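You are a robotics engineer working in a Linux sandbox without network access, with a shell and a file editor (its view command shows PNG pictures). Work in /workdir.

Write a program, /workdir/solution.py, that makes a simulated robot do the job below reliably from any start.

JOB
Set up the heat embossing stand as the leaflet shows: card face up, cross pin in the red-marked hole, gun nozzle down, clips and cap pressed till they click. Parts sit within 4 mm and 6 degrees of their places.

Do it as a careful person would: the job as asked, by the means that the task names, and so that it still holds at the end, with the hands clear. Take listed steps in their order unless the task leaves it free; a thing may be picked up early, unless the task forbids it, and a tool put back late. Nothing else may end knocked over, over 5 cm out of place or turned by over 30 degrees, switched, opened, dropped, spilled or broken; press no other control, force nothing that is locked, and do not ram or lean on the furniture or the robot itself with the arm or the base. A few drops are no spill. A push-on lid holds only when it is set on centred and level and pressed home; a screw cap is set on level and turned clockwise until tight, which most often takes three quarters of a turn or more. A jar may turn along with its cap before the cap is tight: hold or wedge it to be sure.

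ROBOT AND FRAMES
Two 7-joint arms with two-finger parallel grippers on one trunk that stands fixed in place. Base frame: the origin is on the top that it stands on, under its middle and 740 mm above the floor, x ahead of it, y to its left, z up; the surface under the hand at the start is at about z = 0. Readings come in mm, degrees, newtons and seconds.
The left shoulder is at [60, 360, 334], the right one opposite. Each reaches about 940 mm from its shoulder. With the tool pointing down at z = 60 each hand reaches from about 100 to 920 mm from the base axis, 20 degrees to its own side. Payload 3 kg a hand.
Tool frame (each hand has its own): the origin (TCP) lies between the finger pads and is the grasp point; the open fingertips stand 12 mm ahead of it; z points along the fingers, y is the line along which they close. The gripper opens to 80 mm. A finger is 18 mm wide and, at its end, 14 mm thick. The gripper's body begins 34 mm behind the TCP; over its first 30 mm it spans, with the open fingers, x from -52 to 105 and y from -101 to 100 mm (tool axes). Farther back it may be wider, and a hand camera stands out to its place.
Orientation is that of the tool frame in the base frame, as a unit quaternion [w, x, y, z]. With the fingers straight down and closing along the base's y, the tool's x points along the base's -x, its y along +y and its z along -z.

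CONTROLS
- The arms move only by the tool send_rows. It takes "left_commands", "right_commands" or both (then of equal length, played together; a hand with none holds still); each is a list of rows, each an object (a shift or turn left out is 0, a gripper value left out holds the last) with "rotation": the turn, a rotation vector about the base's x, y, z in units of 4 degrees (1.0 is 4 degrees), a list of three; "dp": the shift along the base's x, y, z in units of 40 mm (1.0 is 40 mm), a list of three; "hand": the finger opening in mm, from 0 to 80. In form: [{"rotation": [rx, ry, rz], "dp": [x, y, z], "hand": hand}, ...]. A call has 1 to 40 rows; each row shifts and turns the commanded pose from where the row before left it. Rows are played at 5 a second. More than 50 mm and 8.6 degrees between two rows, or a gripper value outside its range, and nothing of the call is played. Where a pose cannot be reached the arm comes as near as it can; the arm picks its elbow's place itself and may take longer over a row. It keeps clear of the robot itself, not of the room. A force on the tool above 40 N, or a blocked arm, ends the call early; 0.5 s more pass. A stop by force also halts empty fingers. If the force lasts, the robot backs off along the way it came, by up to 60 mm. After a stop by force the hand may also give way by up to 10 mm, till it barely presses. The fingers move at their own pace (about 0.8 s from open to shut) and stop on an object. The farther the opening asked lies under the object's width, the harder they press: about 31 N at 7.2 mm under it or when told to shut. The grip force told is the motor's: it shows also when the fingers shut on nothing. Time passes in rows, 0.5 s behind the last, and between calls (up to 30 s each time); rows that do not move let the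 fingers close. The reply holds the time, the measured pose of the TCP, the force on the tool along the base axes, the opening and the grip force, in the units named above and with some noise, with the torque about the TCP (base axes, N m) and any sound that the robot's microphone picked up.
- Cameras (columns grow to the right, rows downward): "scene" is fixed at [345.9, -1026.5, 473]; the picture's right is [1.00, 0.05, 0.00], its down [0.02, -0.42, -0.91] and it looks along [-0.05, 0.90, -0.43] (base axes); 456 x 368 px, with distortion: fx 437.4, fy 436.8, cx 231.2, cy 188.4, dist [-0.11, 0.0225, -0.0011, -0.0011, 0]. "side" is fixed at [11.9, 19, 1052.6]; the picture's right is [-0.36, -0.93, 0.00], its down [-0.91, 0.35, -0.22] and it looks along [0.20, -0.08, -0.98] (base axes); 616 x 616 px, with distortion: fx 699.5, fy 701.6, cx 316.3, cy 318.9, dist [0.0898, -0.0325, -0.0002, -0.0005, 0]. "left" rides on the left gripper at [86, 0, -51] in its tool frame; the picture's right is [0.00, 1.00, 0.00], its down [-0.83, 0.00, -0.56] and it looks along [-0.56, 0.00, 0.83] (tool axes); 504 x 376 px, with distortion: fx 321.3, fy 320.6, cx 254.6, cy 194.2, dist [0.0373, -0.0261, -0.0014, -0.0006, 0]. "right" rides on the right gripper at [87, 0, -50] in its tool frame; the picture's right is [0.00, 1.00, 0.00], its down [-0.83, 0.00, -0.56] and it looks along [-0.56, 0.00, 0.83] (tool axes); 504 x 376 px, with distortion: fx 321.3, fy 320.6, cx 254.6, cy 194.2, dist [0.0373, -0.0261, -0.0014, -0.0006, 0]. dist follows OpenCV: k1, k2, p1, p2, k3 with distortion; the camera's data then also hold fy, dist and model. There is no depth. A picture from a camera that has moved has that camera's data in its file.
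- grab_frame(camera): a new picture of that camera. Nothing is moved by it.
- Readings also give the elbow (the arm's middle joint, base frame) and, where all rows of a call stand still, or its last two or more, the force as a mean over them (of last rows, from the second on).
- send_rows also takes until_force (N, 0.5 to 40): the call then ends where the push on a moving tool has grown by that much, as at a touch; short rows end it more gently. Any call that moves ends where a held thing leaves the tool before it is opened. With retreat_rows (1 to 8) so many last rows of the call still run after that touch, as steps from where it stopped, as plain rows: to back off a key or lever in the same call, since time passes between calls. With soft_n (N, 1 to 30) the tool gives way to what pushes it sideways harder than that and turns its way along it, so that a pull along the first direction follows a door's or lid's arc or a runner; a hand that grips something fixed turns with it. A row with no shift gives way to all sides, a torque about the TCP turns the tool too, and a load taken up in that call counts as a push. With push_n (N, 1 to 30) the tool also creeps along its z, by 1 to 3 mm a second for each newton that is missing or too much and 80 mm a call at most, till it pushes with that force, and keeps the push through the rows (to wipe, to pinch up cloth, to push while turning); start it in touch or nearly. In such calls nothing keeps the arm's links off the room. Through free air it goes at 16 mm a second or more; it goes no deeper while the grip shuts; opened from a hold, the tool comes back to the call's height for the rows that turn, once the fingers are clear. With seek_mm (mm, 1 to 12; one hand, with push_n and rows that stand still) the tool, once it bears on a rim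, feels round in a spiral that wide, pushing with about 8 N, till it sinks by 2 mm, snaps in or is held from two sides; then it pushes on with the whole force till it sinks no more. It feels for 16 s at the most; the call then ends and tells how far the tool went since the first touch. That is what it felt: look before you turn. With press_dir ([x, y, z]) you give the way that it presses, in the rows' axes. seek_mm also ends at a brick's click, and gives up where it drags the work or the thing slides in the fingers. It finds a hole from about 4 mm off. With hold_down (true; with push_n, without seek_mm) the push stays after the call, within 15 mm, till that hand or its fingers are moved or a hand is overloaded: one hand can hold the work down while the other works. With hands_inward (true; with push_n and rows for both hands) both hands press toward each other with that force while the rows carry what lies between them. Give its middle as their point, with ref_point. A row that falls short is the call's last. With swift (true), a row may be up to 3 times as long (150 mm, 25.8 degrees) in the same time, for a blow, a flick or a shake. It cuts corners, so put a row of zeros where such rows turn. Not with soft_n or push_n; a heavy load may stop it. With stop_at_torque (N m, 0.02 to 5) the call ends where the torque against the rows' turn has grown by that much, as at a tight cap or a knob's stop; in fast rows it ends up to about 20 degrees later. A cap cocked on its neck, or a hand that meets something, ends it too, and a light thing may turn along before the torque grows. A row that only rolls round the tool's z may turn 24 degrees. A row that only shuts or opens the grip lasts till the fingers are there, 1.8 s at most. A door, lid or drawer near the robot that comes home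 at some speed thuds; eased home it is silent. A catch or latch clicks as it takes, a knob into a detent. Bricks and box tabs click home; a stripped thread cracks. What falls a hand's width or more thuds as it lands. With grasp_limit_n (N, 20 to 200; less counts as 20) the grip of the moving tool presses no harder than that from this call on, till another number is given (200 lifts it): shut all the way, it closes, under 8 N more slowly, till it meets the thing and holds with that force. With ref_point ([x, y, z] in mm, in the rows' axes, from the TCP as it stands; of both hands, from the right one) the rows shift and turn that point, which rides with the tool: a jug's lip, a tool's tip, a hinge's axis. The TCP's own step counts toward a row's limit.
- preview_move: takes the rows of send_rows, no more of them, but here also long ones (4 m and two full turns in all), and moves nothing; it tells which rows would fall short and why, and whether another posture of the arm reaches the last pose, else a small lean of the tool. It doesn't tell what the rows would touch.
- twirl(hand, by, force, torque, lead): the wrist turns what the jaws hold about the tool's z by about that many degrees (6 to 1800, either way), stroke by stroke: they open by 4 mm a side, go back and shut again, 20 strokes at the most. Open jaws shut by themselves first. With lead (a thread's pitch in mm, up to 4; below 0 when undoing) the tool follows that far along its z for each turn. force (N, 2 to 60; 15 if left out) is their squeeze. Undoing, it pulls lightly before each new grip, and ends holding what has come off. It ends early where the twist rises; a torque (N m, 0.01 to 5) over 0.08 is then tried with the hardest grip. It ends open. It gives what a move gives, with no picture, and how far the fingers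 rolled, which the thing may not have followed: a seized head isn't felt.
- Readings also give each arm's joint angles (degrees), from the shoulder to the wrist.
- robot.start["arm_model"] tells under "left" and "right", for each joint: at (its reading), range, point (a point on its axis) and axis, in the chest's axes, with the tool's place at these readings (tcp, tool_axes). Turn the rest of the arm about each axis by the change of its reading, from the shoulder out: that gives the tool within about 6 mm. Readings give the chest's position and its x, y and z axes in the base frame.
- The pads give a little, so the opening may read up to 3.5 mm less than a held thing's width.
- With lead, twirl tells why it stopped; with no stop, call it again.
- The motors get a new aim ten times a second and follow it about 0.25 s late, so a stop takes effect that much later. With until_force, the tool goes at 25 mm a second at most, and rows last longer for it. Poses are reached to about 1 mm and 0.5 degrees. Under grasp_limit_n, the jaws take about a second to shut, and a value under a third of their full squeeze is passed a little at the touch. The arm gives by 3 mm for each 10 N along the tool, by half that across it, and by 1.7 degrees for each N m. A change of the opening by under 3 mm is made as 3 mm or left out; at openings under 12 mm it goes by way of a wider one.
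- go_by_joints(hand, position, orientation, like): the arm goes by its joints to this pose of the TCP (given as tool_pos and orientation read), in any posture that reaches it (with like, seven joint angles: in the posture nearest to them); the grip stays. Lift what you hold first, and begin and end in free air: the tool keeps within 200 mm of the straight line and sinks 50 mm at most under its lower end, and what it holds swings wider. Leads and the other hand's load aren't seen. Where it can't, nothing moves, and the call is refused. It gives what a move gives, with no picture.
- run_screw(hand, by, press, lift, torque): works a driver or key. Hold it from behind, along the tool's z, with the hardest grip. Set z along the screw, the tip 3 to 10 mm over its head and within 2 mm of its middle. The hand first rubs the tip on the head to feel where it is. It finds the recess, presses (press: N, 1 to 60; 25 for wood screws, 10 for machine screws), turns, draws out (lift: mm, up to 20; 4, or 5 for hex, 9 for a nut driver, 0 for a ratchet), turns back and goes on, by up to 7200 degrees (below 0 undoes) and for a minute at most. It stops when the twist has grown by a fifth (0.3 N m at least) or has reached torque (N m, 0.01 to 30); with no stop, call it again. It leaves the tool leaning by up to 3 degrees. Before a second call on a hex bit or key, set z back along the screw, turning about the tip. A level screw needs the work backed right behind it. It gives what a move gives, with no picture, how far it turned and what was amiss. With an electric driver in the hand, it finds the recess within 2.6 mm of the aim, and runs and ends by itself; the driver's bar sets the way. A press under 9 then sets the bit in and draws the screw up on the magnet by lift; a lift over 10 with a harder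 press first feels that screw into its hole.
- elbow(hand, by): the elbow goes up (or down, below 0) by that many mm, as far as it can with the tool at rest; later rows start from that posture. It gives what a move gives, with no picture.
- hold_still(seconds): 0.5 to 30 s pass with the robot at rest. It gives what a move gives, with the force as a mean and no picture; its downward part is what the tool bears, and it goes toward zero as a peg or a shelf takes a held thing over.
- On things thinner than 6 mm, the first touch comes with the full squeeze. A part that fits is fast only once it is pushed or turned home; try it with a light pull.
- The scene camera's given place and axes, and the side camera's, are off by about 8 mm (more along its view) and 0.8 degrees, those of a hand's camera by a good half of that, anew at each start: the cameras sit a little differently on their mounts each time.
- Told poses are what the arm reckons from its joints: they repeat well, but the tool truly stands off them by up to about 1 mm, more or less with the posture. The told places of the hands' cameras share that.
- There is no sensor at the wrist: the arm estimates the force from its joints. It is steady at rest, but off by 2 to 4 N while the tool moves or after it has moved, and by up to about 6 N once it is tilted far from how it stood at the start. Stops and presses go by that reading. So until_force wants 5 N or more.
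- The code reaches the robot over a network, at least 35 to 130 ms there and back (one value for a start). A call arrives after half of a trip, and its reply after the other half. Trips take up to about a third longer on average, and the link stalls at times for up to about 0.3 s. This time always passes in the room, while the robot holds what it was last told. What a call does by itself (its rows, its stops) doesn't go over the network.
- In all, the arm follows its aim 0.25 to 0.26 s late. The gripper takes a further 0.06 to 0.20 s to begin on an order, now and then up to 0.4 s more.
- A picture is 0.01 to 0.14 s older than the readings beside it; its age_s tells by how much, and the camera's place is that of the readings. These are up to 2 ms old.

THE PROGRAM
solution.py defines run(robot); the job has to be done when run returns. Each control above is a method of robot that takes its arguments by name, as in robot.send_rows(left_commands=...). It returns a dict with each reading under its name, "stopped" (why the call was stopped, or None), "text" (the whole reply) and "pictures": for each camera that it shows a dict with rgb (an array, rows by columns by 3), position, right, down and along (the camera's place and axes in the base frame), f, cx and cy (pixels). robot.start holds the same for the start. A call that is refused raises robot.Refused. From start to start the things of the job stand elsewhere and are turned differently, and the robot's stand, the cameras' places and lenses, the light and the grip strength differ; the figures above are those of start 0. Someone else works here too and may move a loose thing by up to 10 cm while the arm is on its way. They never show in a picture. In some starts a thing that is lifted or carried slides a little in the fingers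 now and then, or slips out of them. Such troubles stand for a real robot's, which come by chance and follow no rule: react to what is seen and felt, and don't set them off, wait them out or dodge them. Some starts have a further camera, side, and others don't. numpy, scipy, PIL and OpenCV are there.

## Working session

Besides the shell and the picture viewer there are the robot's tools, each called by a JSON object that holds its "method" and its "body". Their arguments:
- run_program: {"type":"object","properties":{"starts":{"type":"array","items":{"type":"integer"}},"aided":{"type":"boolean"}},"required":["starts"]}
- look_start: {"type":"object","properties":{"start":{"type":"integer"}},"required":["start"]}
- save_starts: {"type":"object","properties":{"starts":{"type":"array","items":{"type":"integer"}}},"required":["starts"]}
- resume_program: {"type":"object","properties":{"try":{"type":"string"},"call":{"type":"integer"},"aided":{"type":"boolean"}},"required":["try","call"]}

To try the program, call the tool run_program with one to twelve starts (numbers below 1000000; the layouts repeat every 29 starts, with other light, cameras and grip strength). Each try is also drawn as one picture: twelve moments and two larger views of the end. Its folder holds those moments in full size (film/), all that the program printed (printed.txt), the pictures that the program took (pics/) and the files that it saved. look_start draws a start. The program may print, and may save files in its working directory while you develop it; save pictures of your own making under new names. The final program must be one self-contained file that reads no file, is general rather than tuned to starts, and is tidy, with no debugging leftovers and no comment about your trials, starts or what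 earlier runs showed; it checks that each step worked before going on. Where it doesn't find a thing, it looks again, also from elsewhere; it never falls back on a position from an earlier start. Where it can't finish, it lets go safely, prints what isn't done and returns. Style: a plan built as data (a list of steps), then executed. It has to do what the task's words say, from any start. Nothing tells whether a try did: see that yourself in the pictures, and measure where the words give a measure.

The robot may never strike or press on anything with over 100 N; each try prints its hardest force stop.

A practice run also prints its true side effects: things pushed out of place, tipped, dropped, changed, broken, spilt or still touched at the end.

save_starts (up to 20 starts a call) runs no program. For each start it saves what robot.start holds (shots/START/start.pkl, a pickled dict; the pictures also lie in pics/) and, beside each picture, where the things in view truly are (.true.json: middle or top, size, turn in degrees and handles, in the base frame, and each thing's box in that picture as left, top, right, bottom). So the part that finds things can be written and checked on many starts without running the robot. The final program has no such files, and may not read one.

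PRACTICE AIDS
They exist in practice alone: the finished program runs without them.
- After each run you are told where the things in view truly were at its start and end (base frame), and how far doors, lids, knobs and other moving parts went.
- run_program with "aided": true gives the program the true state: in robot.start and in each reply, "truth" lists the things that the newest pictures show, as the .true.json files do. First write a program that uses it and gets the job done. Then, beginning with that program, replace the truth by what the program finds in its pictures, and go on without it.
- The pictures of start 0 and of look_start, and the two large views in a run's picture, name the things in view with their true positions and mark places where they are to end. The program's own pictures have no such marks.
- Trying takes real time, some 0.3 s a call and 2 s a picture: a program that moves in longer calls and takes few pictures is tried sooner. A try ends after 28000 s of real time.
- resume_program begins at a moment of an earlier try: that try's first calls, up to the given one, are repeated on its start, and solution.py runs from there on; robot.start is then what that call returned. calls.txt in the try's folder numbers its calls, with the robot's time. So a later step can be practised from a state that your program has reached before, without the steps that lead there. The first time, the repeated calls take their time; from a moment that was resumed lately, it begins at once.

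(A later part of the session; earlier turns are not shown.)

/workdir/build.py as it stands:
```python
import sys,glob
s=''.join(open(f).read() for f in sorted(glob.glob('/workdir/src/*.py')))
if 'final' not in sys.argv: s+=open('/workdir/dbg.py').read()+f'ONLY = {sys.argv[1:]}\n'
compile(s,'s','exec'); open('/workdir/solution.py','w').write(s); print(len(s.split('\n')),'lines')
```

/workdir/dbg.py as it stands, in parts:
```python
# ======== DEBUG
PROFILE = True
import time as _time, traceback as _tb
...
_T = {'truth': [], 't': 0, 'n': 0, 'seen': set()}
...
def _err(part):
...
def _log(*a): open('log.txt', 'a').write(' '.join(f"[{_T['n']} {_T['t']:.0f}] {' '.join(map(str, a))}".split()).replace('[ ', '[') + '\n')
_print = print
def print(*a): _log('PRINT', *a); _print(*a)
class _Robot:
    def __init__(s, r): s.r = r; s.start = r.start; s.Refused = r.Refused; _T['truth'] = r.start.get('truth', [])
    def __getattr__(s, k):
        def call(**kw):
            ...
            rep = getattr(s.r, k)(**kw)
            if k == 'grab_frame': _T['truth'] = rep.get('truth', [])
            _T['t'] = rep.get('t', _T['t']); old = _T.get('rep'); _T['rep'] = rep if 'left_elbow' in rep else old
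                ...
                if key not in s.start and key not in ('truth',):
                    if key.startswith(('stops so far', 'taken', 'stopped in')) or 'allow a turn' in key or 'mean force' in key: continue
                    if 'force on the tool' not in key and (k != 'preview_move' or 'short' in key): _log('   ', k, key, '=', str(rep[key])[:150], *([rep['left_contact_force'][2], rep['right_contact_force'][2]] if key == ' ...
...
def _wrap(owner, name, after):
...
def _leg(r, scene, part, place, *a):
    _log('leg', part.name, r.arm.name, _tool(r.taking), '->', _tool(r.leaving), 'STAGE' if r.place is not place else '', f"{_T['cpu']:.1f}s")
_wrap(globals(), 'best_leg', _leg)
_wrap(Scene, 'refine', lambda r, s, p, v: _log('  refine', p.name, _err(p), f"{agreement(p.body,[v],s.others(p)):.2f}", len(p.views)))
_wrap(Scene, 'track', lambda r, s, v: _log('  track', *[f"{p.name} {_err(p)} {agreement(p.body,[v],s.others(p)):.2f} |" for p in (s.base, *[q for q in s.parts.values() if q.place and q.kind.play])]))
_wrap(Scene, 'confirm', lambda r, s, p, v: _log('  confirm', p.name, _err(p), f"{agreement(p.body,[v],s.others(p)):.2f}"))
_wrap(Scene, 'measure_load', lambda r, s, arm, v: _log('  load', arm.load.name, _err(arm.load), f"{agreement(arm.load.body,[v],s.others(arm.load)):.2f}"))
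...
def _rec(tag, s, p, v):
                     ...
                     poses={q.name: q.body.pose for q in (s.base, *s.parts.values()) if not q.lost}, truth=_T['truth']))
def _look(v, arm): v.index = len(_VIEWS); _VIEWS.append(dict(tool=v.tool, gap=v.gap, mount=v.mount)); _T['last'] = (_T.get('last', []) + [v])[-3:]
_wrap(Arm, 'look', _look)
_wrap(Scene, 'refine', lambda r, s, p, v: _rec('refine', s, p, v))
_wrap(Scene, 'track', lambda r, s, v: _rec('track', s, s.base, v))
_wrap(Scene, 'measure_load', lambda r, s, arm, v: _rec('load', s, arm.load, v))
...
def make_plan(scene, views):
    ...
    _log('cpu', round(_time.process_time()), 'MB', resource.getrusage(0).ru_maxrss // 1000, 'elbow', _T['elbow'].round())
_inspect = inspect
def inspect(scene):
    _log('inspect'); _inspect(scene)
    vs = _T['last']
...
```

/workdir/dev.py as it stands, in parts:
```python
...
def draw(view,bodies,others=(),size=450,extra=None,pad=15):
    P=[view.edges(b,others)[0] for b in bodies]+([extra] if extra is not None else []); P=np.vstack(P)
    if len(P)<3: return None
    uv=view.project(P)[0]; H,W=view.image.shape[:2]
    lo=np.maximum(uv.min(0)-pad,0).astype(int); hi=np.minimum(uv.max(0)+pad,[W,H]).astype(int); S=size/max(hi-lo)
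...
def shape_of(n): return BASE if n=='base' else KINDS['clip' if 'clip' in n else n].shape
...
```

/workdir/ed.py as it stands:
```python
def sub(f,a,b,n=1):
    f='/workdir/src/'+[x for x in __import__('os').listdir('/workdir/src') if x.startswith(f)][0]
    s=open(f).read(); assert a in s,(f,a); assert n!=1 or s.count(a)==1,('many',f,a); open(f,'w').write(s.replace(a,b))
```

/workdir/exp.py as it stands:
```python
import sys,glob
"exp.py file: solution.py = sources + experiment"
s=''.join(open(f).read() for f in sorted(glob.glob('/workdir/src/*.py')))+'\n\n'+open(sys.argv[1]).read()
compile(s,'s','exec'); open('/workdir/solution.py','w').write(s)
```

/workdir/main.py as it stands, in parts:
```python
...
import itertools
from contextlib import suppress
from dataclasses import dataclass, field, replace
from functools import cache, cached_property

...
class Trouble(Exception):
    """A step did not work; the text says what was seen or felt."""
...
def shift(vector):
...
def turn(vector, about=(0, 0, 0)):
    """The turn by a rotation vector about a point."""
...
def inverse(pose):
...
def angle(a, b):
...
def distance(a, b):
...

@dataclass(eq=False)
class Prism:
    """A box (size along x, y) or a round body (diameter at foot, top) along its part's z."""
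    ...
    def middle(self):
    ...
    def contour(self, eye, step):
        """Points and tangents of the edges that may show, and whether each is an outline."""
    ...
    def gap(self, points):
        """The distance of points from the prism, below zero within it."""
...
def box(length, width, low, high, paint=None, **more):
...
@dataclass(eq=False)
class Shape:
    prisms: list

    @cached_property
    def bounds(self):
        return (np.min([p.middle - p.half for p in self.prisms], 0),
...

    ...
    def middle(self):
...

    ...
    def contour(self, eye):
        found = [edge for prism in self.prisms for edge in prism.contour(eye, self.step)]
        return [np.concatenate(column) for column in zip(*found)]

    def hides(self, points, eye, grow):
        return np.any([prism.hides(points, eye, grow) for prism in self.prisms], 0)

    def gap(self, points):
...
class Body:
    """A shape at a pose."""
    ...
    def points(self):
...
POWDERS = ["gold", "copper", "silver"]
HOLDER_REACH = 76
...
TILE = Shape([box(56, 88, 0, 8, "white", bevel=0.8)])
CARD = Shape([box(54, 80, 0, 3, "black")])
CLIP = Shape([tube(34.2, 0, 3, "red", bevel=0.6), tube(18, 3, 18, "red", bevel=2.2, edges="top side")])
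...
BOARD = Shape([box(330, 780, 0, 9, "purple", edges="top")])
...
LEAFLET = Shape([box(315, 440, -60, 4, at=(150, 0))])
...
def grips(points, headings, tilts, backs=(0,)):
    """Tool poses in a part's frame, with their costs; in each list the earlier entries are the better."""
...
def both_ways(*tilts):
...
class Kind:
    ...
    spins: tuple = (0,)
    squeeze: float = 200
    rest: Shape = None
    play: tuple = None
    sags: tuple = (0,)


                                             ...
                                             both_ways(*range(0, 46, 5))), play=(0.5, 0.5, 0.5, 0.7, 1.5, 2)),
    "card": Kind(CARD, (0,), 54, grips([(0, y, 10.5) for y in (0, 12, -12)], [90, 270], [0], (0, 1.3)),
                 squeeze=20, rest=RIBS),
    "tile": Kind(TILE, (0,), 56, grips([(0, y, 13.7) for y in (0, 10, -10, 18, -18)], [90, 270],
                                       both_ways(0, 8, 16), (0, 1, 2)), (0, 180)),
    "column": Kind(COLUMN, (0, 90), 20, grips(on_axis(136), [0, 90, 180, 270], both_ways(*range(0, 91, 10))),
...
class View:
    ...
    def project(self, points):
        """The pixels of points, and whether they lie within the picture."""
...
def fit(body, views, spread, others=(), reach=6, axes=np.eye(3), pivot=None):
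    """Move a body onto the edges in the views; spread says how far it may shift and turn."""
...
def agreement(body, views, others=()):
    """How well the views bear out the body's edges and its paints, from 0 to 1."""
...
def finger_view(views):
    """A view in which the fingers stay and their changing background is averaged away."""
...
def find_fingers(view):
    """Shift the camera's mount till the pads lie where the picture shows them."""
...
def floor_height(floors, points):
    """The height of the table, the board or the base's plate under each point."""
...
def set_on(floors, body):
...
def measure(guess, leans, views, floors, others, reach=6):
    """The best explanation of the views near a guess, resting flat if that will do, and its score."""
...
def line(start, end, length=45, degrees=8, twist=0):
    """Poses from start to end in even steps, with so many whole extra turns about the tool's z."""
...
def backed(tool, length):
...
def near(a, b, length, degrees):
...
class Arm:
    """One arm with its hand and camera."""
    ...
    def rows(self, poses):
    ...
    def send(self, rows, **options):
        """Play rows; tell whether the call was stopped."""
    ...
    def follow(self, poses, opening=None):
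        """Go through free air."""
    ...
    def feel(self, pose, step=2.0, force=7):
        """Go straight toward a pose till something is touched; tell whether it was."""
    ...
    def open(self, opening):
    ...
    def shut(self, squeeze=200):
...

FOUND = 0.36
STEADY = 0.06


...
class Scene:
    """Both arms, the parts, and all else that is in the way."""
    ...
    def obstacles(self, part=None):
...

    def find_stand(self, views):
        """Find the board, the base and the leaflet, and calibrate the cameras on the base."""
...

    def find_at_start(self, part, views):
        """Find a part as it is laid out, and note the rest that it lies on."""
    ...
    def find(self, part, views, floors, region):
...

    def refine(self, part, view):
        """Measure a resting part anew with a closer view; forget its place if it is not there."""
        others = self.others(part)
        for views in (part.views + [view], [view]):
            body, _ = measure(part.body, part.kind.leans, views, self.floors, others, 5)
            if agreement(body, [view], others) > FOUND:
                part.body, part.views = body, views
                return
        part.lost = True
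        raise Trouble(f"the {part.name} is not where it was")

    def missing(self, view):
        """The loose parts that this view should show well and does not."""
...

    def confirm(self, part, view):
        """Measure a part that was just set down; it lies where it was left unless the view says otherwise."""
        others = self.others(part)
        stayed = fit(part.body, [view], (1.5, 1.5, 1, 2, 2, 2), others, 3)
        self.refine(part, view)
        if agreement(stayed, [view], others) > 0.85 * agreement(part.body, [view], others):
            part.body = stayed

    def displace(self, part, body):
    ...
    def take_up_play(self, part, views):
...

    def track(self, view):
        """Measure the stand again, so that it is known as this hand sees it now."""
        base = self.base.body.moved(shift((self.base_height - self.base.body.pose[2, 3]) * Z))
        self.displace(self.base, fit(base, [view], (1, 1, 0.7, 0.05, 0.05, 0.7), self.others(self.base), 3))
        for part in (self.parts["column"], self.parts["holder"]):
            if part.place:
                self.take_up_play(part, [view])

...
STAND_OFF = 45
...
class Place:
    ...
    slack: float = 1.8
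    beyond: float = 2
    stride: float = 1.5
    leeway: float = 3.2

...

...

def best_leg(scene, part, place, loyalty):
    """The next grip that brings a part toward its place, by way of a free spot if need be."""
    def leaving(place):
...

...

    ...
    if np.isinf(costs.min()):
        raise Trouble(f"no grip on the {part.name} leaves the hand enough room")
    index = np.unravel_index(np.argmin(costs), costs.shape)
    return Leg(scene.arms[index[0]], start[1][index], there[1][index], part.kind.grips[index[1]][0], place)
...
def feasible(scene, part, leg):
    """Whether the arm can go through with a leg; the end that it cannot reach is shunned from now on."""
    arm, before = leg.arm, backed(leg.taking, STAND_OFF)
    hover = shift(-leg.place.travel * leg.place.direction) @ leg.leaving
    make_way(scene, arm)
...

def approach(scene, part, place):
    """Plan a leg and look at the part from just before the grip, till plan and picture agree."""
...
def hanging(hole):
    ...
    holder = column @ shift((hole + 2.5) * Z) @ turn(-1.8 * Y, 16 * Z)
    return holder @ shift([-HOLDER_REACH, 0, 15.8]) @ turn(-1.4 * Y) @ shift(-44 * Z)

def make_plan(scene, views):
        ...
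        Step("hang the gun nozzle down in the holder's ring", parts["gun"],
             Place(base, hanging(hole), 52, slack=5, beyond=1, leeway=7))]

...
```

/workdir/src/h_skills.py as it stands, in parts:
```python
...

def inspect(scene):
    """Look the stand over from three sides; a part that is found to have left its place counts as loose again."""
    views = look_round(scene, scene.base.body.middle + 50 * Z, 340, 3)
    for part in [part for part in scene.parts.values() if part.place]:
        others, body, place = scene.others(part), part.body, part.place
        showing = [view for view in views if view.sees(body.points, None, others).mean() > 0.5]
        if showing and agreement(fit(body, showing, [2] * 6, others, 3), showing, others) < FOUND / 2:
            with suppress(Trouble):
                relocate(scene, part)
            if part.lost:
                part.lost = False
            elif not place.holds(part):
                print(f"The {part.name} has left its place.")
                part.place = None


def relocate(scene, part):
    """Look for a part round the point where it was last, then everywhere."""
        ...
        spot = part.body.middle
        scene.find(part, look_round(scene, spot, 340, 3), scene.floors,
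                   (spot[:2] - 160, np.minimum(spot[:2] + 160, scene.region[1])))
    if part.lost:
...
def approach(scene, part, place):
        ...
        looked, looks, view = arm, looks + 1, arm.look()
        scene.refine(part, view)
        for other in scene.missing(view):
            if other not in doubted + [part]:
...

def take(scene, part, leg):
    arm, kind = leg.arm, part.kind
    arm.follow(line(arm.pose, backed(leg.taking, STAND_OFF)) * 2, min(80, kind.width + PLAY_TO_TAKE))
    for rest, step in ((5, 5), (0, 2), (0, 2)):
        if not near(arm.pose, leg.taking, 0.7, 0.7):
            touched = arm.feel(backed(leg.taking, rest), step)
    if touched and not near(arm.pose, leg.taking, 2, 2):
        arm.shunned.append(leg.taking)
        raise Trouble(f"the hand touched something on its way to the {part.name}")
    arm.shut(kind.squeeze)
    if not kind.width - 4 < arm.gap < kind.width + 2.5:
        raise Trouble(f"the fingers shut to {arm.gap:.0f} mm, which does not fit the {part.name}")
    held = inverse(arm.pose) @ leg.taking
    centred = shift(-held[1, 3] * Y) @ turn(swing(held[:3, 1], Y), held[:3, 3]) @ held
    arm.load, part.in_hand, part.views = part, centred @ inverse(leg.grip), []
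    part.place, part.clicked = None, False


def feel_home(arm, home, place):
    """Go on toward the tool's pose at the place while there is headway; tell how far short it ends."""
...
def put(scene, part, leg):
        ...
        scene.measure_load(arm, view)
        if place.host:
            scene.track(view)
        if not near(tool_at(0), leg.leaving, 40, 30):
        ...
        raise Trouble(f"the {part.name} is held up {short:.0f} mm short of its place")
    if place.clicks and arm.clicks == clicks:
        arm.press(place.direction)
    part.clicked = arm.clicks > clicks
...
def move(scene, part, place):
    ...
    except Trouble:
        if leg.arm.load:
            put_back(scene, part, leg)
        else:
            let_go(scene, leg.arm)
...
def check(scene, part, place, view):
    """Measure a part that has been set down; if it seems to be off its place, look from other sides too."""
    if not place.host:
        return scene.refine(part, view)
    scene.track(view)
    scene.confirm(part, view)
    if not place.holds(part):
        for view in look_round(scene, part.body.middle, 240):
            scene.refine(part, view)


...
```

View /workdir/v/s.png

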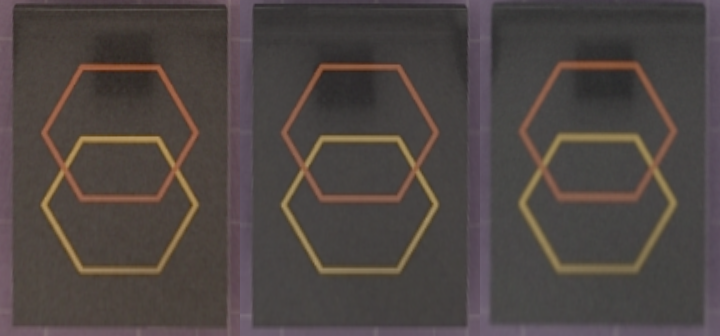

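```bash
cd /workdir && cat > /tmp/e2.py <<'EOF'
import sys; sys.path.insert(0,'/workdir')
from ed import sub
sub('a', '''class Shape:
    prisms: list
''', '''class Shape:
    """Prisms, and the edges of what is printed on them."""
    prisms: list
    marks: tuple = ()
''')
sub('a', '''for column in zip(*found)]

    def hides(self, points, eye, grow):
        return np.any''', '''for column in zip(*found, *self.marks)]

    def hides(self, points, eye, grow):
        return np.any''')
sub('a', '''@dataclass(eq=False)
class Shape:''', '''def hexagon(middle, radius):
    """Points and tangents along the sides of a flat hexagon, in the form of a contour."""
    normals = np.repeat([turn(heading * Z)[:3, 1] for heading in range(0, 360, 60)], 4, 0)
    tangents = np.cross(normals, Z)
    shares = np.tile([-0.36, -0.12, 0.12, 0.36], 6)[:, None]
    return middle + radius * (normals + shares * tangents), tangents, np.full(len(normals), False)


@dataclass(eq=False)
class Shape:''')
sub('b', '''CARD = Shape([box(54, 80, 0, 3, "black")])''', '''CARD = Shape([box(54, 80, 0, 3, "black")], [hexagon((0, y, 3), radius) for y in (-9, 9) for radius in (15.75, 17.05)])''')
# gun
sub('i', '''holder @ shift([-HOLDER_REACH, 0, 15.8]) @ turn(-1.4 * Y)''', '''holder @ shift([0.8 - HOLDER_REACH, 0, 15.8]) @ turn(-1.1 * Y)''')
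sub('i', '''52, slack=5, beyond=1, leeway=7)''', '''52, slack=5, beyond=1, preload=3, leeway=7)''')
sub('g', '''    beyond: float = 2
''', '''    beyond: float = 2
    preload: float = 0
''')
sub('h', '''    if place.clicks and arm.clicks == clicks:
''', '''    if place.preload:
        arm.send(arm.rows(line(arm.pose, tool_at(place.preload, nudge), 1.5)) + [{}])
    if place.clicks and arm.clicks == clicks:
''')
# several views
sub('f', '''    def refine(self, part, view):
        """Measure a resting part anew with a closer view; forget its place if it is not there."""
        others = self.others(part)
        for views in (part.views + [view], [view]):
            body, _ = measure(part.body, part.kind.leans, views, self.floors, others, 5)
            if agreement(body, [view], others) > FOUND:
                part.body, part.views = body, views
                return
        part.lost = True
        raise Trouble(f"the {part.name} is not where it was")
''', '''    def refine(self, part, view):
        """Measure a resting part anew with a closer view; tell whether it is there."""
        others = self.others(part)
        for views in (part.views + [view], [view]):
            body, _ = measure(part.body, part.kind.leans, views, self.floors, others, 5)
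            if agreement(body, [view], others) > FOUND:
                part.body, part.views = body, views
                return True
        return False
''')
sub('f', '''    def confirm(self, part, view):
        """Measure a part that was just set down; it lies where it was left unless the view says otherwise."""
        others = self.others(part)
        stayed = fit(part.body, [view], (1.5, 1.5, 1, 2, 2, 2), others, 3)
        self.refine(part, view)
        if agreement(stayed, [view], others) > 0.85 * agreement(part.body, [view], others):
            part.body = stayed
''', '''    def confirm(self, part, views):
        """Measure a part that was set down, and tell whether it shows; it has stayed put unless the views differ."""
        others = self.others(part)
        stayed = fit(part.body, views, (1.5, 1.5, 1, 2, 2, 2), others, 3)
        moved, _ = measure(part.body, part.kind.leans, views, self.floors, others, 7)
        score, body = max((agreement(stayed, views, others), stayed), (0.85 * agreement(moved, views, others), moved),
                          key=lambda each: each[0])
        if score > CONFIRMED:
            part.body, part.views = body, list(views)
        return score > CONFIRMED
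''')
sub('f', '''FOUND = 0.36
''', '''FOUND = 0.36
CONFIRMED = 0.42
''')
sub('f', '''    def track(self, view):
        """Measure the stand again, so that it is known as this hand sees it now."""''', '''    def track(self, views):
        """Measure the stand again, so that it is known as these views show it."""''')
sub('f', '''fit(base, [view], (1, 1''', '''fit(base, views, (1, 1''')
sub('f', '''self.take_up_play(part, [view])''', '''self.take_up_play(part, views)''')
sub('h', '''        if place.host:
            scene.track(view)''', '''        if place.host:
            scene.track([view])''')
sub('h', '''        scene.refine(part, view)
        for other in scene.missing(view):''', '''        if not scene.refine(part, view):
            part.lost = True
            raise Trouble(f"the {part.name} is not where it was")
        for other in scene.missing(view):''')
sub('h', '''    """Measure a part that has been set down; if it seems to be off its place, look from other sides too."""
    if not place.host:
        return scene.refine(part, view)
    scene.track(view)
    scene.confirm(part, view)
    if not place.holds(part):
        for view in look_round(scene, part.body.middle, 240):
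            scene.refine(part, view)
''', '''    """Measure a part that has been set down; if it does not show in its place, look from other sides too."""
    scene.track([view])
    if not (scene.confirm(part, [view]) and (place.holds(part) or not place.host)):
        look_closer(scene, part)


def look_closer(scene, part):
    """Measure a part together with the stand from close by; search for it if it does not show there."""
    views = look_round(scene, part.body.middle, 240 + part.kind.shape.radius / 2)
    scene.track(views)
    if not scene.confirm(part, views):
        relocate(scene, part)
''')
sub('h', '''        scene.find(part, look_round(scene, spot, 340, 3), scene.floors,
                   (spot[:2] - 160, np.minimum(spot[:2] + 160, scene.region[1])))''', '''        views = look_round(scene, spot, 340, 3)
        scene.track(views)
        scene.find(part, views, scene.floors, (spot[:2] - 160, np.minimum(spot[:2] + 160, scene.region[1])))''')
s=open('/workdir/src/h_skills.py').read()
a=s.index('def inspect(scene):'); b=s.index('def relocate(')
sub('h', s[a:b], '''def inspect(scene):
    """Look the stand over from three sides; a part that has left its place counts as loose again."""
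    views = look_round(scene, scene.base.body.middle + 50 * Z, 340, 3)
    scene.track(views)
    for part in [part for part in scene.parts.values() if part.place]:
        if not (scene.confirm(part, views) and part.place.holds(part)):
            with suppress(Trouble):
                look_closer(scene, part)
            if part.lost or not part.place.holds(part):
                print(f"The {part.name} has left its place.")
                part.place = None


''')
sub('h', '''        if leg.arm.load:
            put_back(scene, part, leg)''', '''        if leg.arm.load:
            leg.arm.shunned += [leg.taking, leg.leaving]
            put_back(scene, part, leg)''')
sub('b', '''grips([(0, y, 13.7) for y in (0, 10, -10, 18, -18)], [90, 270],
                                       both_ways(0, 8, 16), (0, 1, 2))''', '''grips([(0, y, 13.7) for y in both_ways(0, 10, 18, 27, 34)], [90, 270],
                                       both_ways(*range(0, 49, 8)), (0, 1, 2, 3.5))''')
EOF
python3 /tmp/e2.py && python3 - <<'EOF'
s=open('/workdir/dbg.py').read()
s=s.replace("PROFILE = True","PROFILE = False")
s=s.replace("{agreement(p.body,[v],s.others(p)):.2f} |","{agreement(p.body,v,s.others(p)):.2f} |")
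s=s.replace("""_wrap(Scene, 'confirm', lambda r, s, p, v: _log('  confirm', p.name, _err(p), f"{agreement(p.body,[v],s.others(p)):.2f}"))""",
"""_wrap(Scene, 'confirm', lambda r, s, p, v: _log('  confirm', 'ok' if r else 'NO', p.name, _err(p), f"{agreement(p.body,v,s.others(p)):.2f}"))""")
s=s.replace("_log('  refine', p.name,","_log('  refine', '' if r else 'NO', p.name,")
s=s.replace("_rec('track', s, s.base, v))","v and _rec('track', s, s.base, v[-1]))\n_wrap(Scene, 'confirm', lambda r, s, p, v: v and _rec('confirm', s, p, v[-1]))")
a=s.index('_inspect = inspect')
s=s[:a]+"""_inspect = inspect
def inspect(scene): _log('inspect'); _inspect(scene)
"""
s=s.replace("; _T['last'] = (_T.get('last', []) + [v])[-3:]","")
s=s.replace("if key.startswith(('stops so far',","if 'hand out of reach' in key and k == 'elbow' or key.startswith(('stops so far',")
s=s.replace("if k == 'grab_frame': _T['truth'] = rep.get('truth', [])","if k == 'grab_frame': new = rep.get('truth', []); _T['truth'] = new + [t for t in _T['truth'] if not any(n['name'] == t['name'] for n in new)]")
open('/workdir/dbg.py','w').write(s)
EOF
cat > x3.py <<'EOF'
class A(Arm):
    def view(self, reply): pass
    def read(self, r): self.r = r; return Arm.read(self, r)
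def run(robot):
    np.set_printoptions(precision=1, suppress=True)
    def card():
        t = [t for t in robot.grab_frame(camera='right')['truth'] if 'card' in t['name']][0]; return np.array(t['centre']).astype(int), t['tilt']
    arm = A(robot, 'right')
    top = arm.pose
    def at(z, tilt=0): return shift((z - top[2, 3]) * Z) @ top @ turn(tilt * Y)
    arm.open(54); arm.shut(); arm.open(40)
    arm.feel(at(40), 2); print('touch on card top', arm.pose[2, 3], arm.r['right_contact_force']); z0 = arm.pose[2, 3]
    arm.follow(line(arm.pose, at(60), 10)); arm.open(64)
    for dz in (0, -0.5, -1, -1.5, -2, -2.5, -3, -3.5):
        arm.follow(line(arm.pose, at(z0 + dz + 5), 10)); arm.send(arm.rows([at(z0 + dz)]) + [{}] * 2)
        z = arm.pose[2, 3]; arm.shut(20); g = arm.gap
        arm.send(arm.rows([at(z + 10)]) + [{}] * 5); c = card()
        print(f'{z - z0:.1f} gap {g} {arm.gap}', *c)
        arm.send(arm.rows(line(arm.pose, at(z), 3)) + [{}]); arm.open(64)
EOF
python3 exp.py x3.py
```

```text
(no output)
```

{"method": "resume_program", "body": {"try": "030_start14", "call": 109, "aided": true}}

```text
start 14: the program ran to its end; ended at 257 s after 62 calls; force stops 0; side effects: none; picture: runs/036_start14/film.png
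truly, at the start (base frame, mm): gold powder pot middle [199.0, -58.0, 19.0], turned 164.0 degrees; copper powder pot middle [297.0, -55.0, 28.0], turned -56.0 degrees; silver powder pot middle [230.0, -137.0, 28.0], turned -144.0 degrees; white tile middle [552.0, 151.0, 13.0], turned -139.0 degrees; powdered card middle [380.0, 155.0, 20.0], turned -90.0 degrees; square column middle [490.0, 35.0, 88.0], turned -90.0 degrees; cross pin middle [405.0, -338.0, 18.0], turned 152.0 degrees; holder arm middle [372.0, 45.0, 25.0], turned -90.0 degrees; cordless heat gun middle [496.0, -410.0, 32.0], turned -180.0 degrees; red clip middle [271.0, 206.0, 18.0], turned 14.0 degrees; red clip middle [213.0, 92.0, 16.0], turned 115.0 degrees; column cap middle [236.0, 0.0, 17.0], turned 41.0 degrees; heat stand leaflet middle [671.0, -180.0, 133.0], turned -92.0 degrees; stand base middle [430.0, -150.0, 31.0], turned -90.0 degrees; purple project board middle [385.0, -150.0, 16.0], turned -90.0 degrees; napkin middle [431.0, 411.0, 27.0], its own corners [[329.0, 517.0, 45.0], [367.0, 380.0, 0.0], [522.0, 315.0, 8.0], [581.0, 396.0, 15.0]], 23% lying open
truly, at the end (base frame, mm): gold powder pot middle [199.0, -58.0, 19.0], turned 164.0 degrees; copper powder pot middle [297.0, -55.0, 28.0], turned -56.0 degrees; silver powder pot middle [230.0, -137.0, 28.0], turned -144.0 degrees; white tile middle [402.0, -115.0, 27.0], turned -90.0 degrees; powdered card middle [403.0, -112.0, 33.0], turned -91.0 degrees; square column middle [490.0, 35.0, 88.0], turned -90.0 degrees; cross pin middle [405.0, -338.0, 18.0], turned 160.0 degrees; holder arm middle [372.0, 45.0, 25.0], turned -90.0 degrees; cordless heat gun middle [495.0, -410.0, 32.0], turned -180.0 degrees;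 red clip middle [271.0, 206.0, 18.0], turned 14.0 degrees; red clip middle [213.0, 92.0, 16.0], turned 114.0 degrees; column cap middle [236.0, 0.0, 17.0], turned 41.0 degrees; stand base middle [430.0, -150.0, 31.0], turned -90.0 degrees; purple project board middle [385.0, -150.0, 16.0], turned -90.0 degrees; heat stand leaflet middle [671.0, -180.0, 133.0], turned -92.0 degrees
touch on card top 46.1 [-2.8, 0.7, 1.1]
0.2 gap 0.0 0.0 [ 398 -115   33] 0
-0.8 gap 0.0 0.0 [ 391 -115   33] 0
-1.4 gap 0.0 0.0 [ 399 -114   33] 0
-0.9 gap 0.0 0.0 [ 413 -113   33] 0
-1.3 gap 0.0 0.0 [ 413 -113   33] 0
-1.7 gap 0.0 0.0 [ 401 -112   33] 0
-2.2 gap 53.0 53.0 [ 402 -112   42] 0
-3.2 gap 53.0 53.0 [ 402 -112   42] 0
```

```bash
cd /workdir && cat > /tmp/e3.py <<'EOF'
import sys; sys.path.insert(0,'/workdir')
from ed import sub
sub('b', '''grips([(0, y, 10.5) for y in (0, 12, -12)], [90, 270], [0], (0, 1.3)),
                 squeeze=20,''', '''grips([(0, y, 13.1) for y in both_ways(0, 12, 23, 33)], [90, 270],
                                       both_ways(0, 12, 24), (0, 1.7, 2.8)), squeeze=20, dig=2.6,''')
sub('b', '''    squeeze: float = 200
''', '''    squeeze: float = 200
    dig: float = 0
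''')
s=open('/workdir/src/h_skills.py').read()
a=s.index('def take(scene'); b=s.index('    held = inverse(arm.pose)')
sub('h', s[a:b], '''def take(scene, part, leg):
    """Grip a part; at a thin one the fingertips dig on till they are below it or touch what it lies on."""
    arm, kind = leg.arm, part.kind
    opening, aim = min(80, kind.width + PLAY_TO_TAKE), backed(leg.taking, -kind.dig)
    arm.follow(line(arm.pose, backed(leg.taking, STAND_OFF)) * 2, opening)
    for rest, step in ((5, 5), (0, 2), (0, 2)):
        if not near(arm.pose, aim, 0.7, 0.7):
            arm.feel(backed(aim, rest), step)
    if not near(arm.pose, leg.taking, 2 + kind.dig, 2):
        raise Trouble(f"the hand touched something on its way to the {part.name}")
    arm.shut(kind.squeeze)
    for _ in range(3):
        if kind.dig and arm.gap > kind.width + 0.4:
            arm.open(opening)
            arm.send(arm.rows([backed(arm.pose, 0.9)]) + [{}])
            arm.shut(kind.squeeze)
    if not kind.width - 4 < arm.gap < kind.width + 2.5:
        raise Trouble(f"the fingers shut to {arm.gap:.0f} mm, which does not fit the {part.name}")
''')
sub('h', '''        if leg.arm.load:
            leg.arm.shunned += [leg.taking, leg.leaving]
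            put_back''', '''        leg.arm.shunned += [leg.taking, leg.leaving]
        if leg.arm.load:
            put_back''')
EOF
python3 /tmp/e3.py; ls -d runs/009_start* | wc -l; cat > mk.py <<'EOF'
from dev import *
"scenes from the survey pictures of run 009, for offline planning"
class Rob:
    def __init__(s,n): s.start=pickle.load(open(f'shots/{n}/start.pkl','rb'))
for s in map(int,sys.argv[1:]):
    V,T=survey(f'009_start{s}'); A=V['left']+V['right']
    for h in V: find_fingers(finger_view(V[h]))
    sc=Scene(Rob(s)); sc.find_stand(A); o=''
    for p in sc.parts.values():
        sc.find_at_start(p,A)
        if p.lost: o+=' LOST '+p.name; continue
        k={'first clip':'clip','second clip':'clip','column':'square'}.get(p.name,p.name.split()[0])
        t=min([x for x in T if k in x['name'] and 'yaw' in x],key=lambda x:distance(p.body.middle,x['centre'])); e=p.body.middle-t['centre']
        if abs(e).max()>2.5 or p.name=='card': o+=f" {p.name}{e.round(1)} {agreement(p.body,[v for v in A if v.project(p.body.middle)[1]],sc.others(p)):.2f}"
    d=dict(poses={p.name:p.body.pose for p in (sc.base,*sc.parts.values()) if not p.lost},board=sc.board.pose,fixtures=[(b.shape.prisms,b.pose) for b in sc.fixtures[2:]],leaflet=sc.walls[-1].pose)
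    pickle.dump(d,open(f'scenes/{s}.pkl','wb')); print(s,o,flush=True)
EOF
mkdir -p scenes; python3 -c "import dev"; (OMP_NUM_THREADS=1 python3 mk.py $(seq 0 14) > /tmp/a.txt 2>&1 & sleep 3; OMP_NUM_THREADS=1 python3 mk.py $(seq 15 28) > /tmp/b.txt 2>&1; wait); cat /tmp/a.txt /tmp/b.txt
```

```text
12
0  card[ 0.2 -0.8 -1.2] 0.78
1  card[-0.9  0.1 -0.6] 0.61
2  card[-1.2  0.1 -0.3] 0.71
3  card[ 0.5 -0.2 -0.7] 0.77
4  card[-0.7 -1.1 -0.9] 0.75
5  card[ 0.7 -0.5 -0.6] 0.82
6  card[-1.4 -0.1 -0.8] 0.66
7  card[-0.4 -0.9 -0.5] 0.65
8  card[ 0.2  0.9 -1.1] 0.62
9  card[ 0.9 -0.1 -1.5] 0.70
10  card[ 0.1 -1.  -1.3] 0.60
11  card[ 0.3  0.3 -1.1] 0.64
Traceback (most recent call last):
  File "/workdir/mk.py", line 7, in <module>
    for h in V: find_fingers(finger_view(V[h]))
                             ~~~~~~~~~~~^^^^^^
  File "/workdir/main.py", line 657, in finger_view
    view.__dict__.update(views[0].__dict__)
                         ~~~~~^^^
IndexError: list index out of range
Traceback (most recent call last):
  File "/workdir/mk.py", line 7, in <module>
    for h in V: find_fingers(finger_view(V[h]))
                             ~~~~~~~~~~~^^^^^^
  File "/workdir/main.py", line 657, in finger_view
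    view.__dict__.update(views[0].__dict__)
                         ~~~~~^^^
IndexError: list index out of range
```

```bash
cd /workdir && cat > /tmp/e4.py <<'EOF'
import sys; sys.path.insert(0,'/workdir')
from ed import sub
sub('a', '''from contextlib import suppress
''', '''from contextlib import suppress
from copy import copy
''')
sub('f', '''    def find_stand(self, views):''', '''    def without(self, part):
        scene = copy(self)
        scene.parts = {name: each for name, each in self.parts.items() if each is not part}
        return scene

    def find_stand(self, views):''')
sub('g', '''def best_leg(scene, part, place, loyalty):
    """The next grip that brings a part toward its place, by way of a free spot if need be."""''', '''def best_leg(scene, part, place, loyalty=0):
    """The next grip that brings a part toward its place, by way of a free spot if need be; None if there is none."""''')
sub('g', '''        raise Trouble(f"no grip on the {part.name} leaves the hand enough room")
''', '''        return None
''')
sub('h', '''def approach(scene, part, place):''', '''def make_room(scene, part, place):
    """Move aside the nearest loose part that keeps the hands from this one."""
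    gaps = {other: other.body.gap(part.body.points).min() for other in scene.parts.values()
            if not (other.lost or other.place or other is part)}
    for other in sorted(gaps, key=gaps.get):
        if gaps[other] < 120 and best_leg(scene.without(other), part, place):
            for spot in free_places(scene, other):
                leg = best_leg(scene, other, spot)
                if leg and leg.place is spot:
                    print(f"Moving the {other.name} aside to get at the {part.name}.")
                    return move(scene, other, spot)
    raise Trouble(f"no grip on the {part.name} leaves the hand enough room")


def approach(scene, part, place):''')
sub('h', '''        arm, before = leg.arm, backed(leg.taking, STAND_OFF)
        if not feasible''', '''        if not leg:
            make_room(scene, part, place)
            looked = None
            continue
        arm, before = leg.arm, backed(leg.taking, STAND_OFF)
        if not feasible''')
s=open('/workdir/dbg.py').read()
s=s.replace("    _log('leg', part.name,","    r and _log('leg', part.name,")
open('/workdir/dbg.py','w').write(s)
s=open('/workdir/mk.py').read()
s=s.replace("for s in map(int,sys.argv[1:]):\n    V,T=survey(f'009_start{s}')","for s in map(int,sys.argv[2:]):\n    V,T=survey(f'{sys.argv[1]}_start{s}')")
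open('/workdir/mk.py','w').write(s)
EOF
python3 /tmp/e4.py; python3 -c "import dev"; (OMP_NUM_THREADS=1 python3 mk.py 030 12 13 14 > /tmp/a.txt 2>&1 & sleep 3; OMP_NUM_THREADS=1 python3 mk.py 030 15 16 17 > /tmp/b.txt 2>&1; wait); cat /tmp/a.txt /tmp/b.txt
cat > pl.py <<'EOF'
from dev import *
"offline planning on saved scenes"
class Rob:
    def __init__(s,n): s.start=pickle.load(open(f'shots/{n}/start.pkl','rb'))
main.ring_colours=lambda *a:POWDERS; main.red_band=lambda b,v,h:h==87
def scene_at(s):
    d=pickle.load(open(f'scenes/{s}.pkl','rb')); sc=Scene(Rob(s))
    for k,p in d['poses'].items(): q=sc.base if k=='base' else sc.parts[k]; q.body=Body(shape_of(k),p); q.lost=False
    sc.board=Body(BOARD,d['board']); sc.fixtures+=[sc.board]+[Body(Shape(a),b) for a,b in d['fixtures']]; sc.walls.append(Body(LEAFLET,d['leaflet'])); sc.base_height=sc.base.body.pose[2,3]
    for a in sc.arms: a.pose=a.parking
    return sc,make_plan(sc,[])
def tl(p): return f"{p[:3,3].round()} tilt {angle(p[:3,2],-Z):.0f} cam {np.degrees(np.arctan2(p[1,0],p[0,0])):.0f}"
def legs(sc,st):
    "number of legs needed, 0 if none"
    for n in range(1,5):
        l=best_leg(sc,st.part,st.place)
        if not l: return 0
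        st.part.body=Body(st.part.kind.shape,l.leaving@inverse(l.grip))
        if l.place is st.place: return n
    return -1
def done(st): st.part.body=Body(st.part.kind.shape,st.place.goal); st.part.place=st.place
if __name__=='__main__':
  for s in map(int,sys.argv[1:]):
    sc,plan=scene_at(s); o=''; t=time.time()
    for st in plan:
        n=legs(sc,st); done(st)
        if n!=1: o+=f' {st.part.name}:{n}'
    print(s,o,f'{time.time()-t:.0f}s',flush=True)
EOF
python3 pl.py 12 5 9; python3 build.py
```

```text
12  card[ 1.3  0.2 -0.5] 0.66
13  card[-0.5  0.7  0.4] 0.71
14  card[ 0.4 -0.6 -1.1] 0.73
15  card[ 0.3  0.7 -1.8] 0.72
16  card[ 0.7  0.3 -1. ] 0.71
17  card[-1.   0.8 -1.6] 0.66
12  copper pot:0 pin:2 10s
5  pin:2 10s
9  pin:2 11s
1892 lines
```

```bash
cd /workdir && cat > mc.py <<'EOF'
from pl import *
"Monte Carlo of moved and dropped parts"
rng=np.random.default_rng(int(sys.argv[1]))
for s in map(int,sys.argv[2:]):
    sc,plan=scene_at(s)
    for st in plan:
        p=st.part; b0=p.body
        for mode in ('moved','drop','drop'):
            for _ in range(50):
                lean=rng.choice(p.kind.leans) if mode=='drop' else min(p.kind.leans,key=lambda l:abs(l-angle(b0.pose[:3,2],Z)))
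                if p.name=='column': lean=90
                c=b0.middle+turn(rng.uniform(0,360)*Z)[:3,0]*rng.uniform(30,100) if mode=='moved' else b0.middle+rng.uniform(0,1)*(st.place.goal[:3,3]-b0.middle)+rng.normal(0,15,3)
                b=set_on(sc.floors,Body(b0.shape,shift(c)@turn(rng.uniform(0,360)*Z)@turn(lean*Y)@shift(-b0.shape.middle)))
                if min(o.gap(b.points).min() for o in sc.obstacles(p) if o not in (TABLE,sc.board))>-0.01 and abs(b.points[:,2].min()-floor_height(sc.floors,b.middle[None])[0])<1: break
            else: continue
            p.body=b; n=legs(sc,st); how=''
            if n<1:
                p.body=b; near_={o.name:o.body.gap(b.points).min() for o in (sc.base,*sc.parts.values()) if o is not p}
                how=' '.join(f'{k}{"*" if k!="base" and sc.parts[k].place else ""}:{v:.0f}' for k,v in near_.items() if v<60)
                for o in sc.parts.values():
                    if o is not p and not o.place and near_[o.name]<120 and best_leg(sc.without(o),p,st.place): how='ROOM by '+o.name; break
                pickle.dump(b.pose,open(f'/tmp/mc_{s}_{p.name[:3]}.pkl','wb'))
            print(s,p.name.replace(' ','_'),mode,lean,n,(b.middle).round(),(b.middle-sc.base.body.middle)[:2].round(),how,flush=True)
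        p.body=b0; done(st)
EOF
(OMP_NUM_THREADS=1 nohup nice python3 mc.py 1 $(seq 0 17) > /tmp/mc1.txt 2>&1 &)
```

```text
(no output)
```

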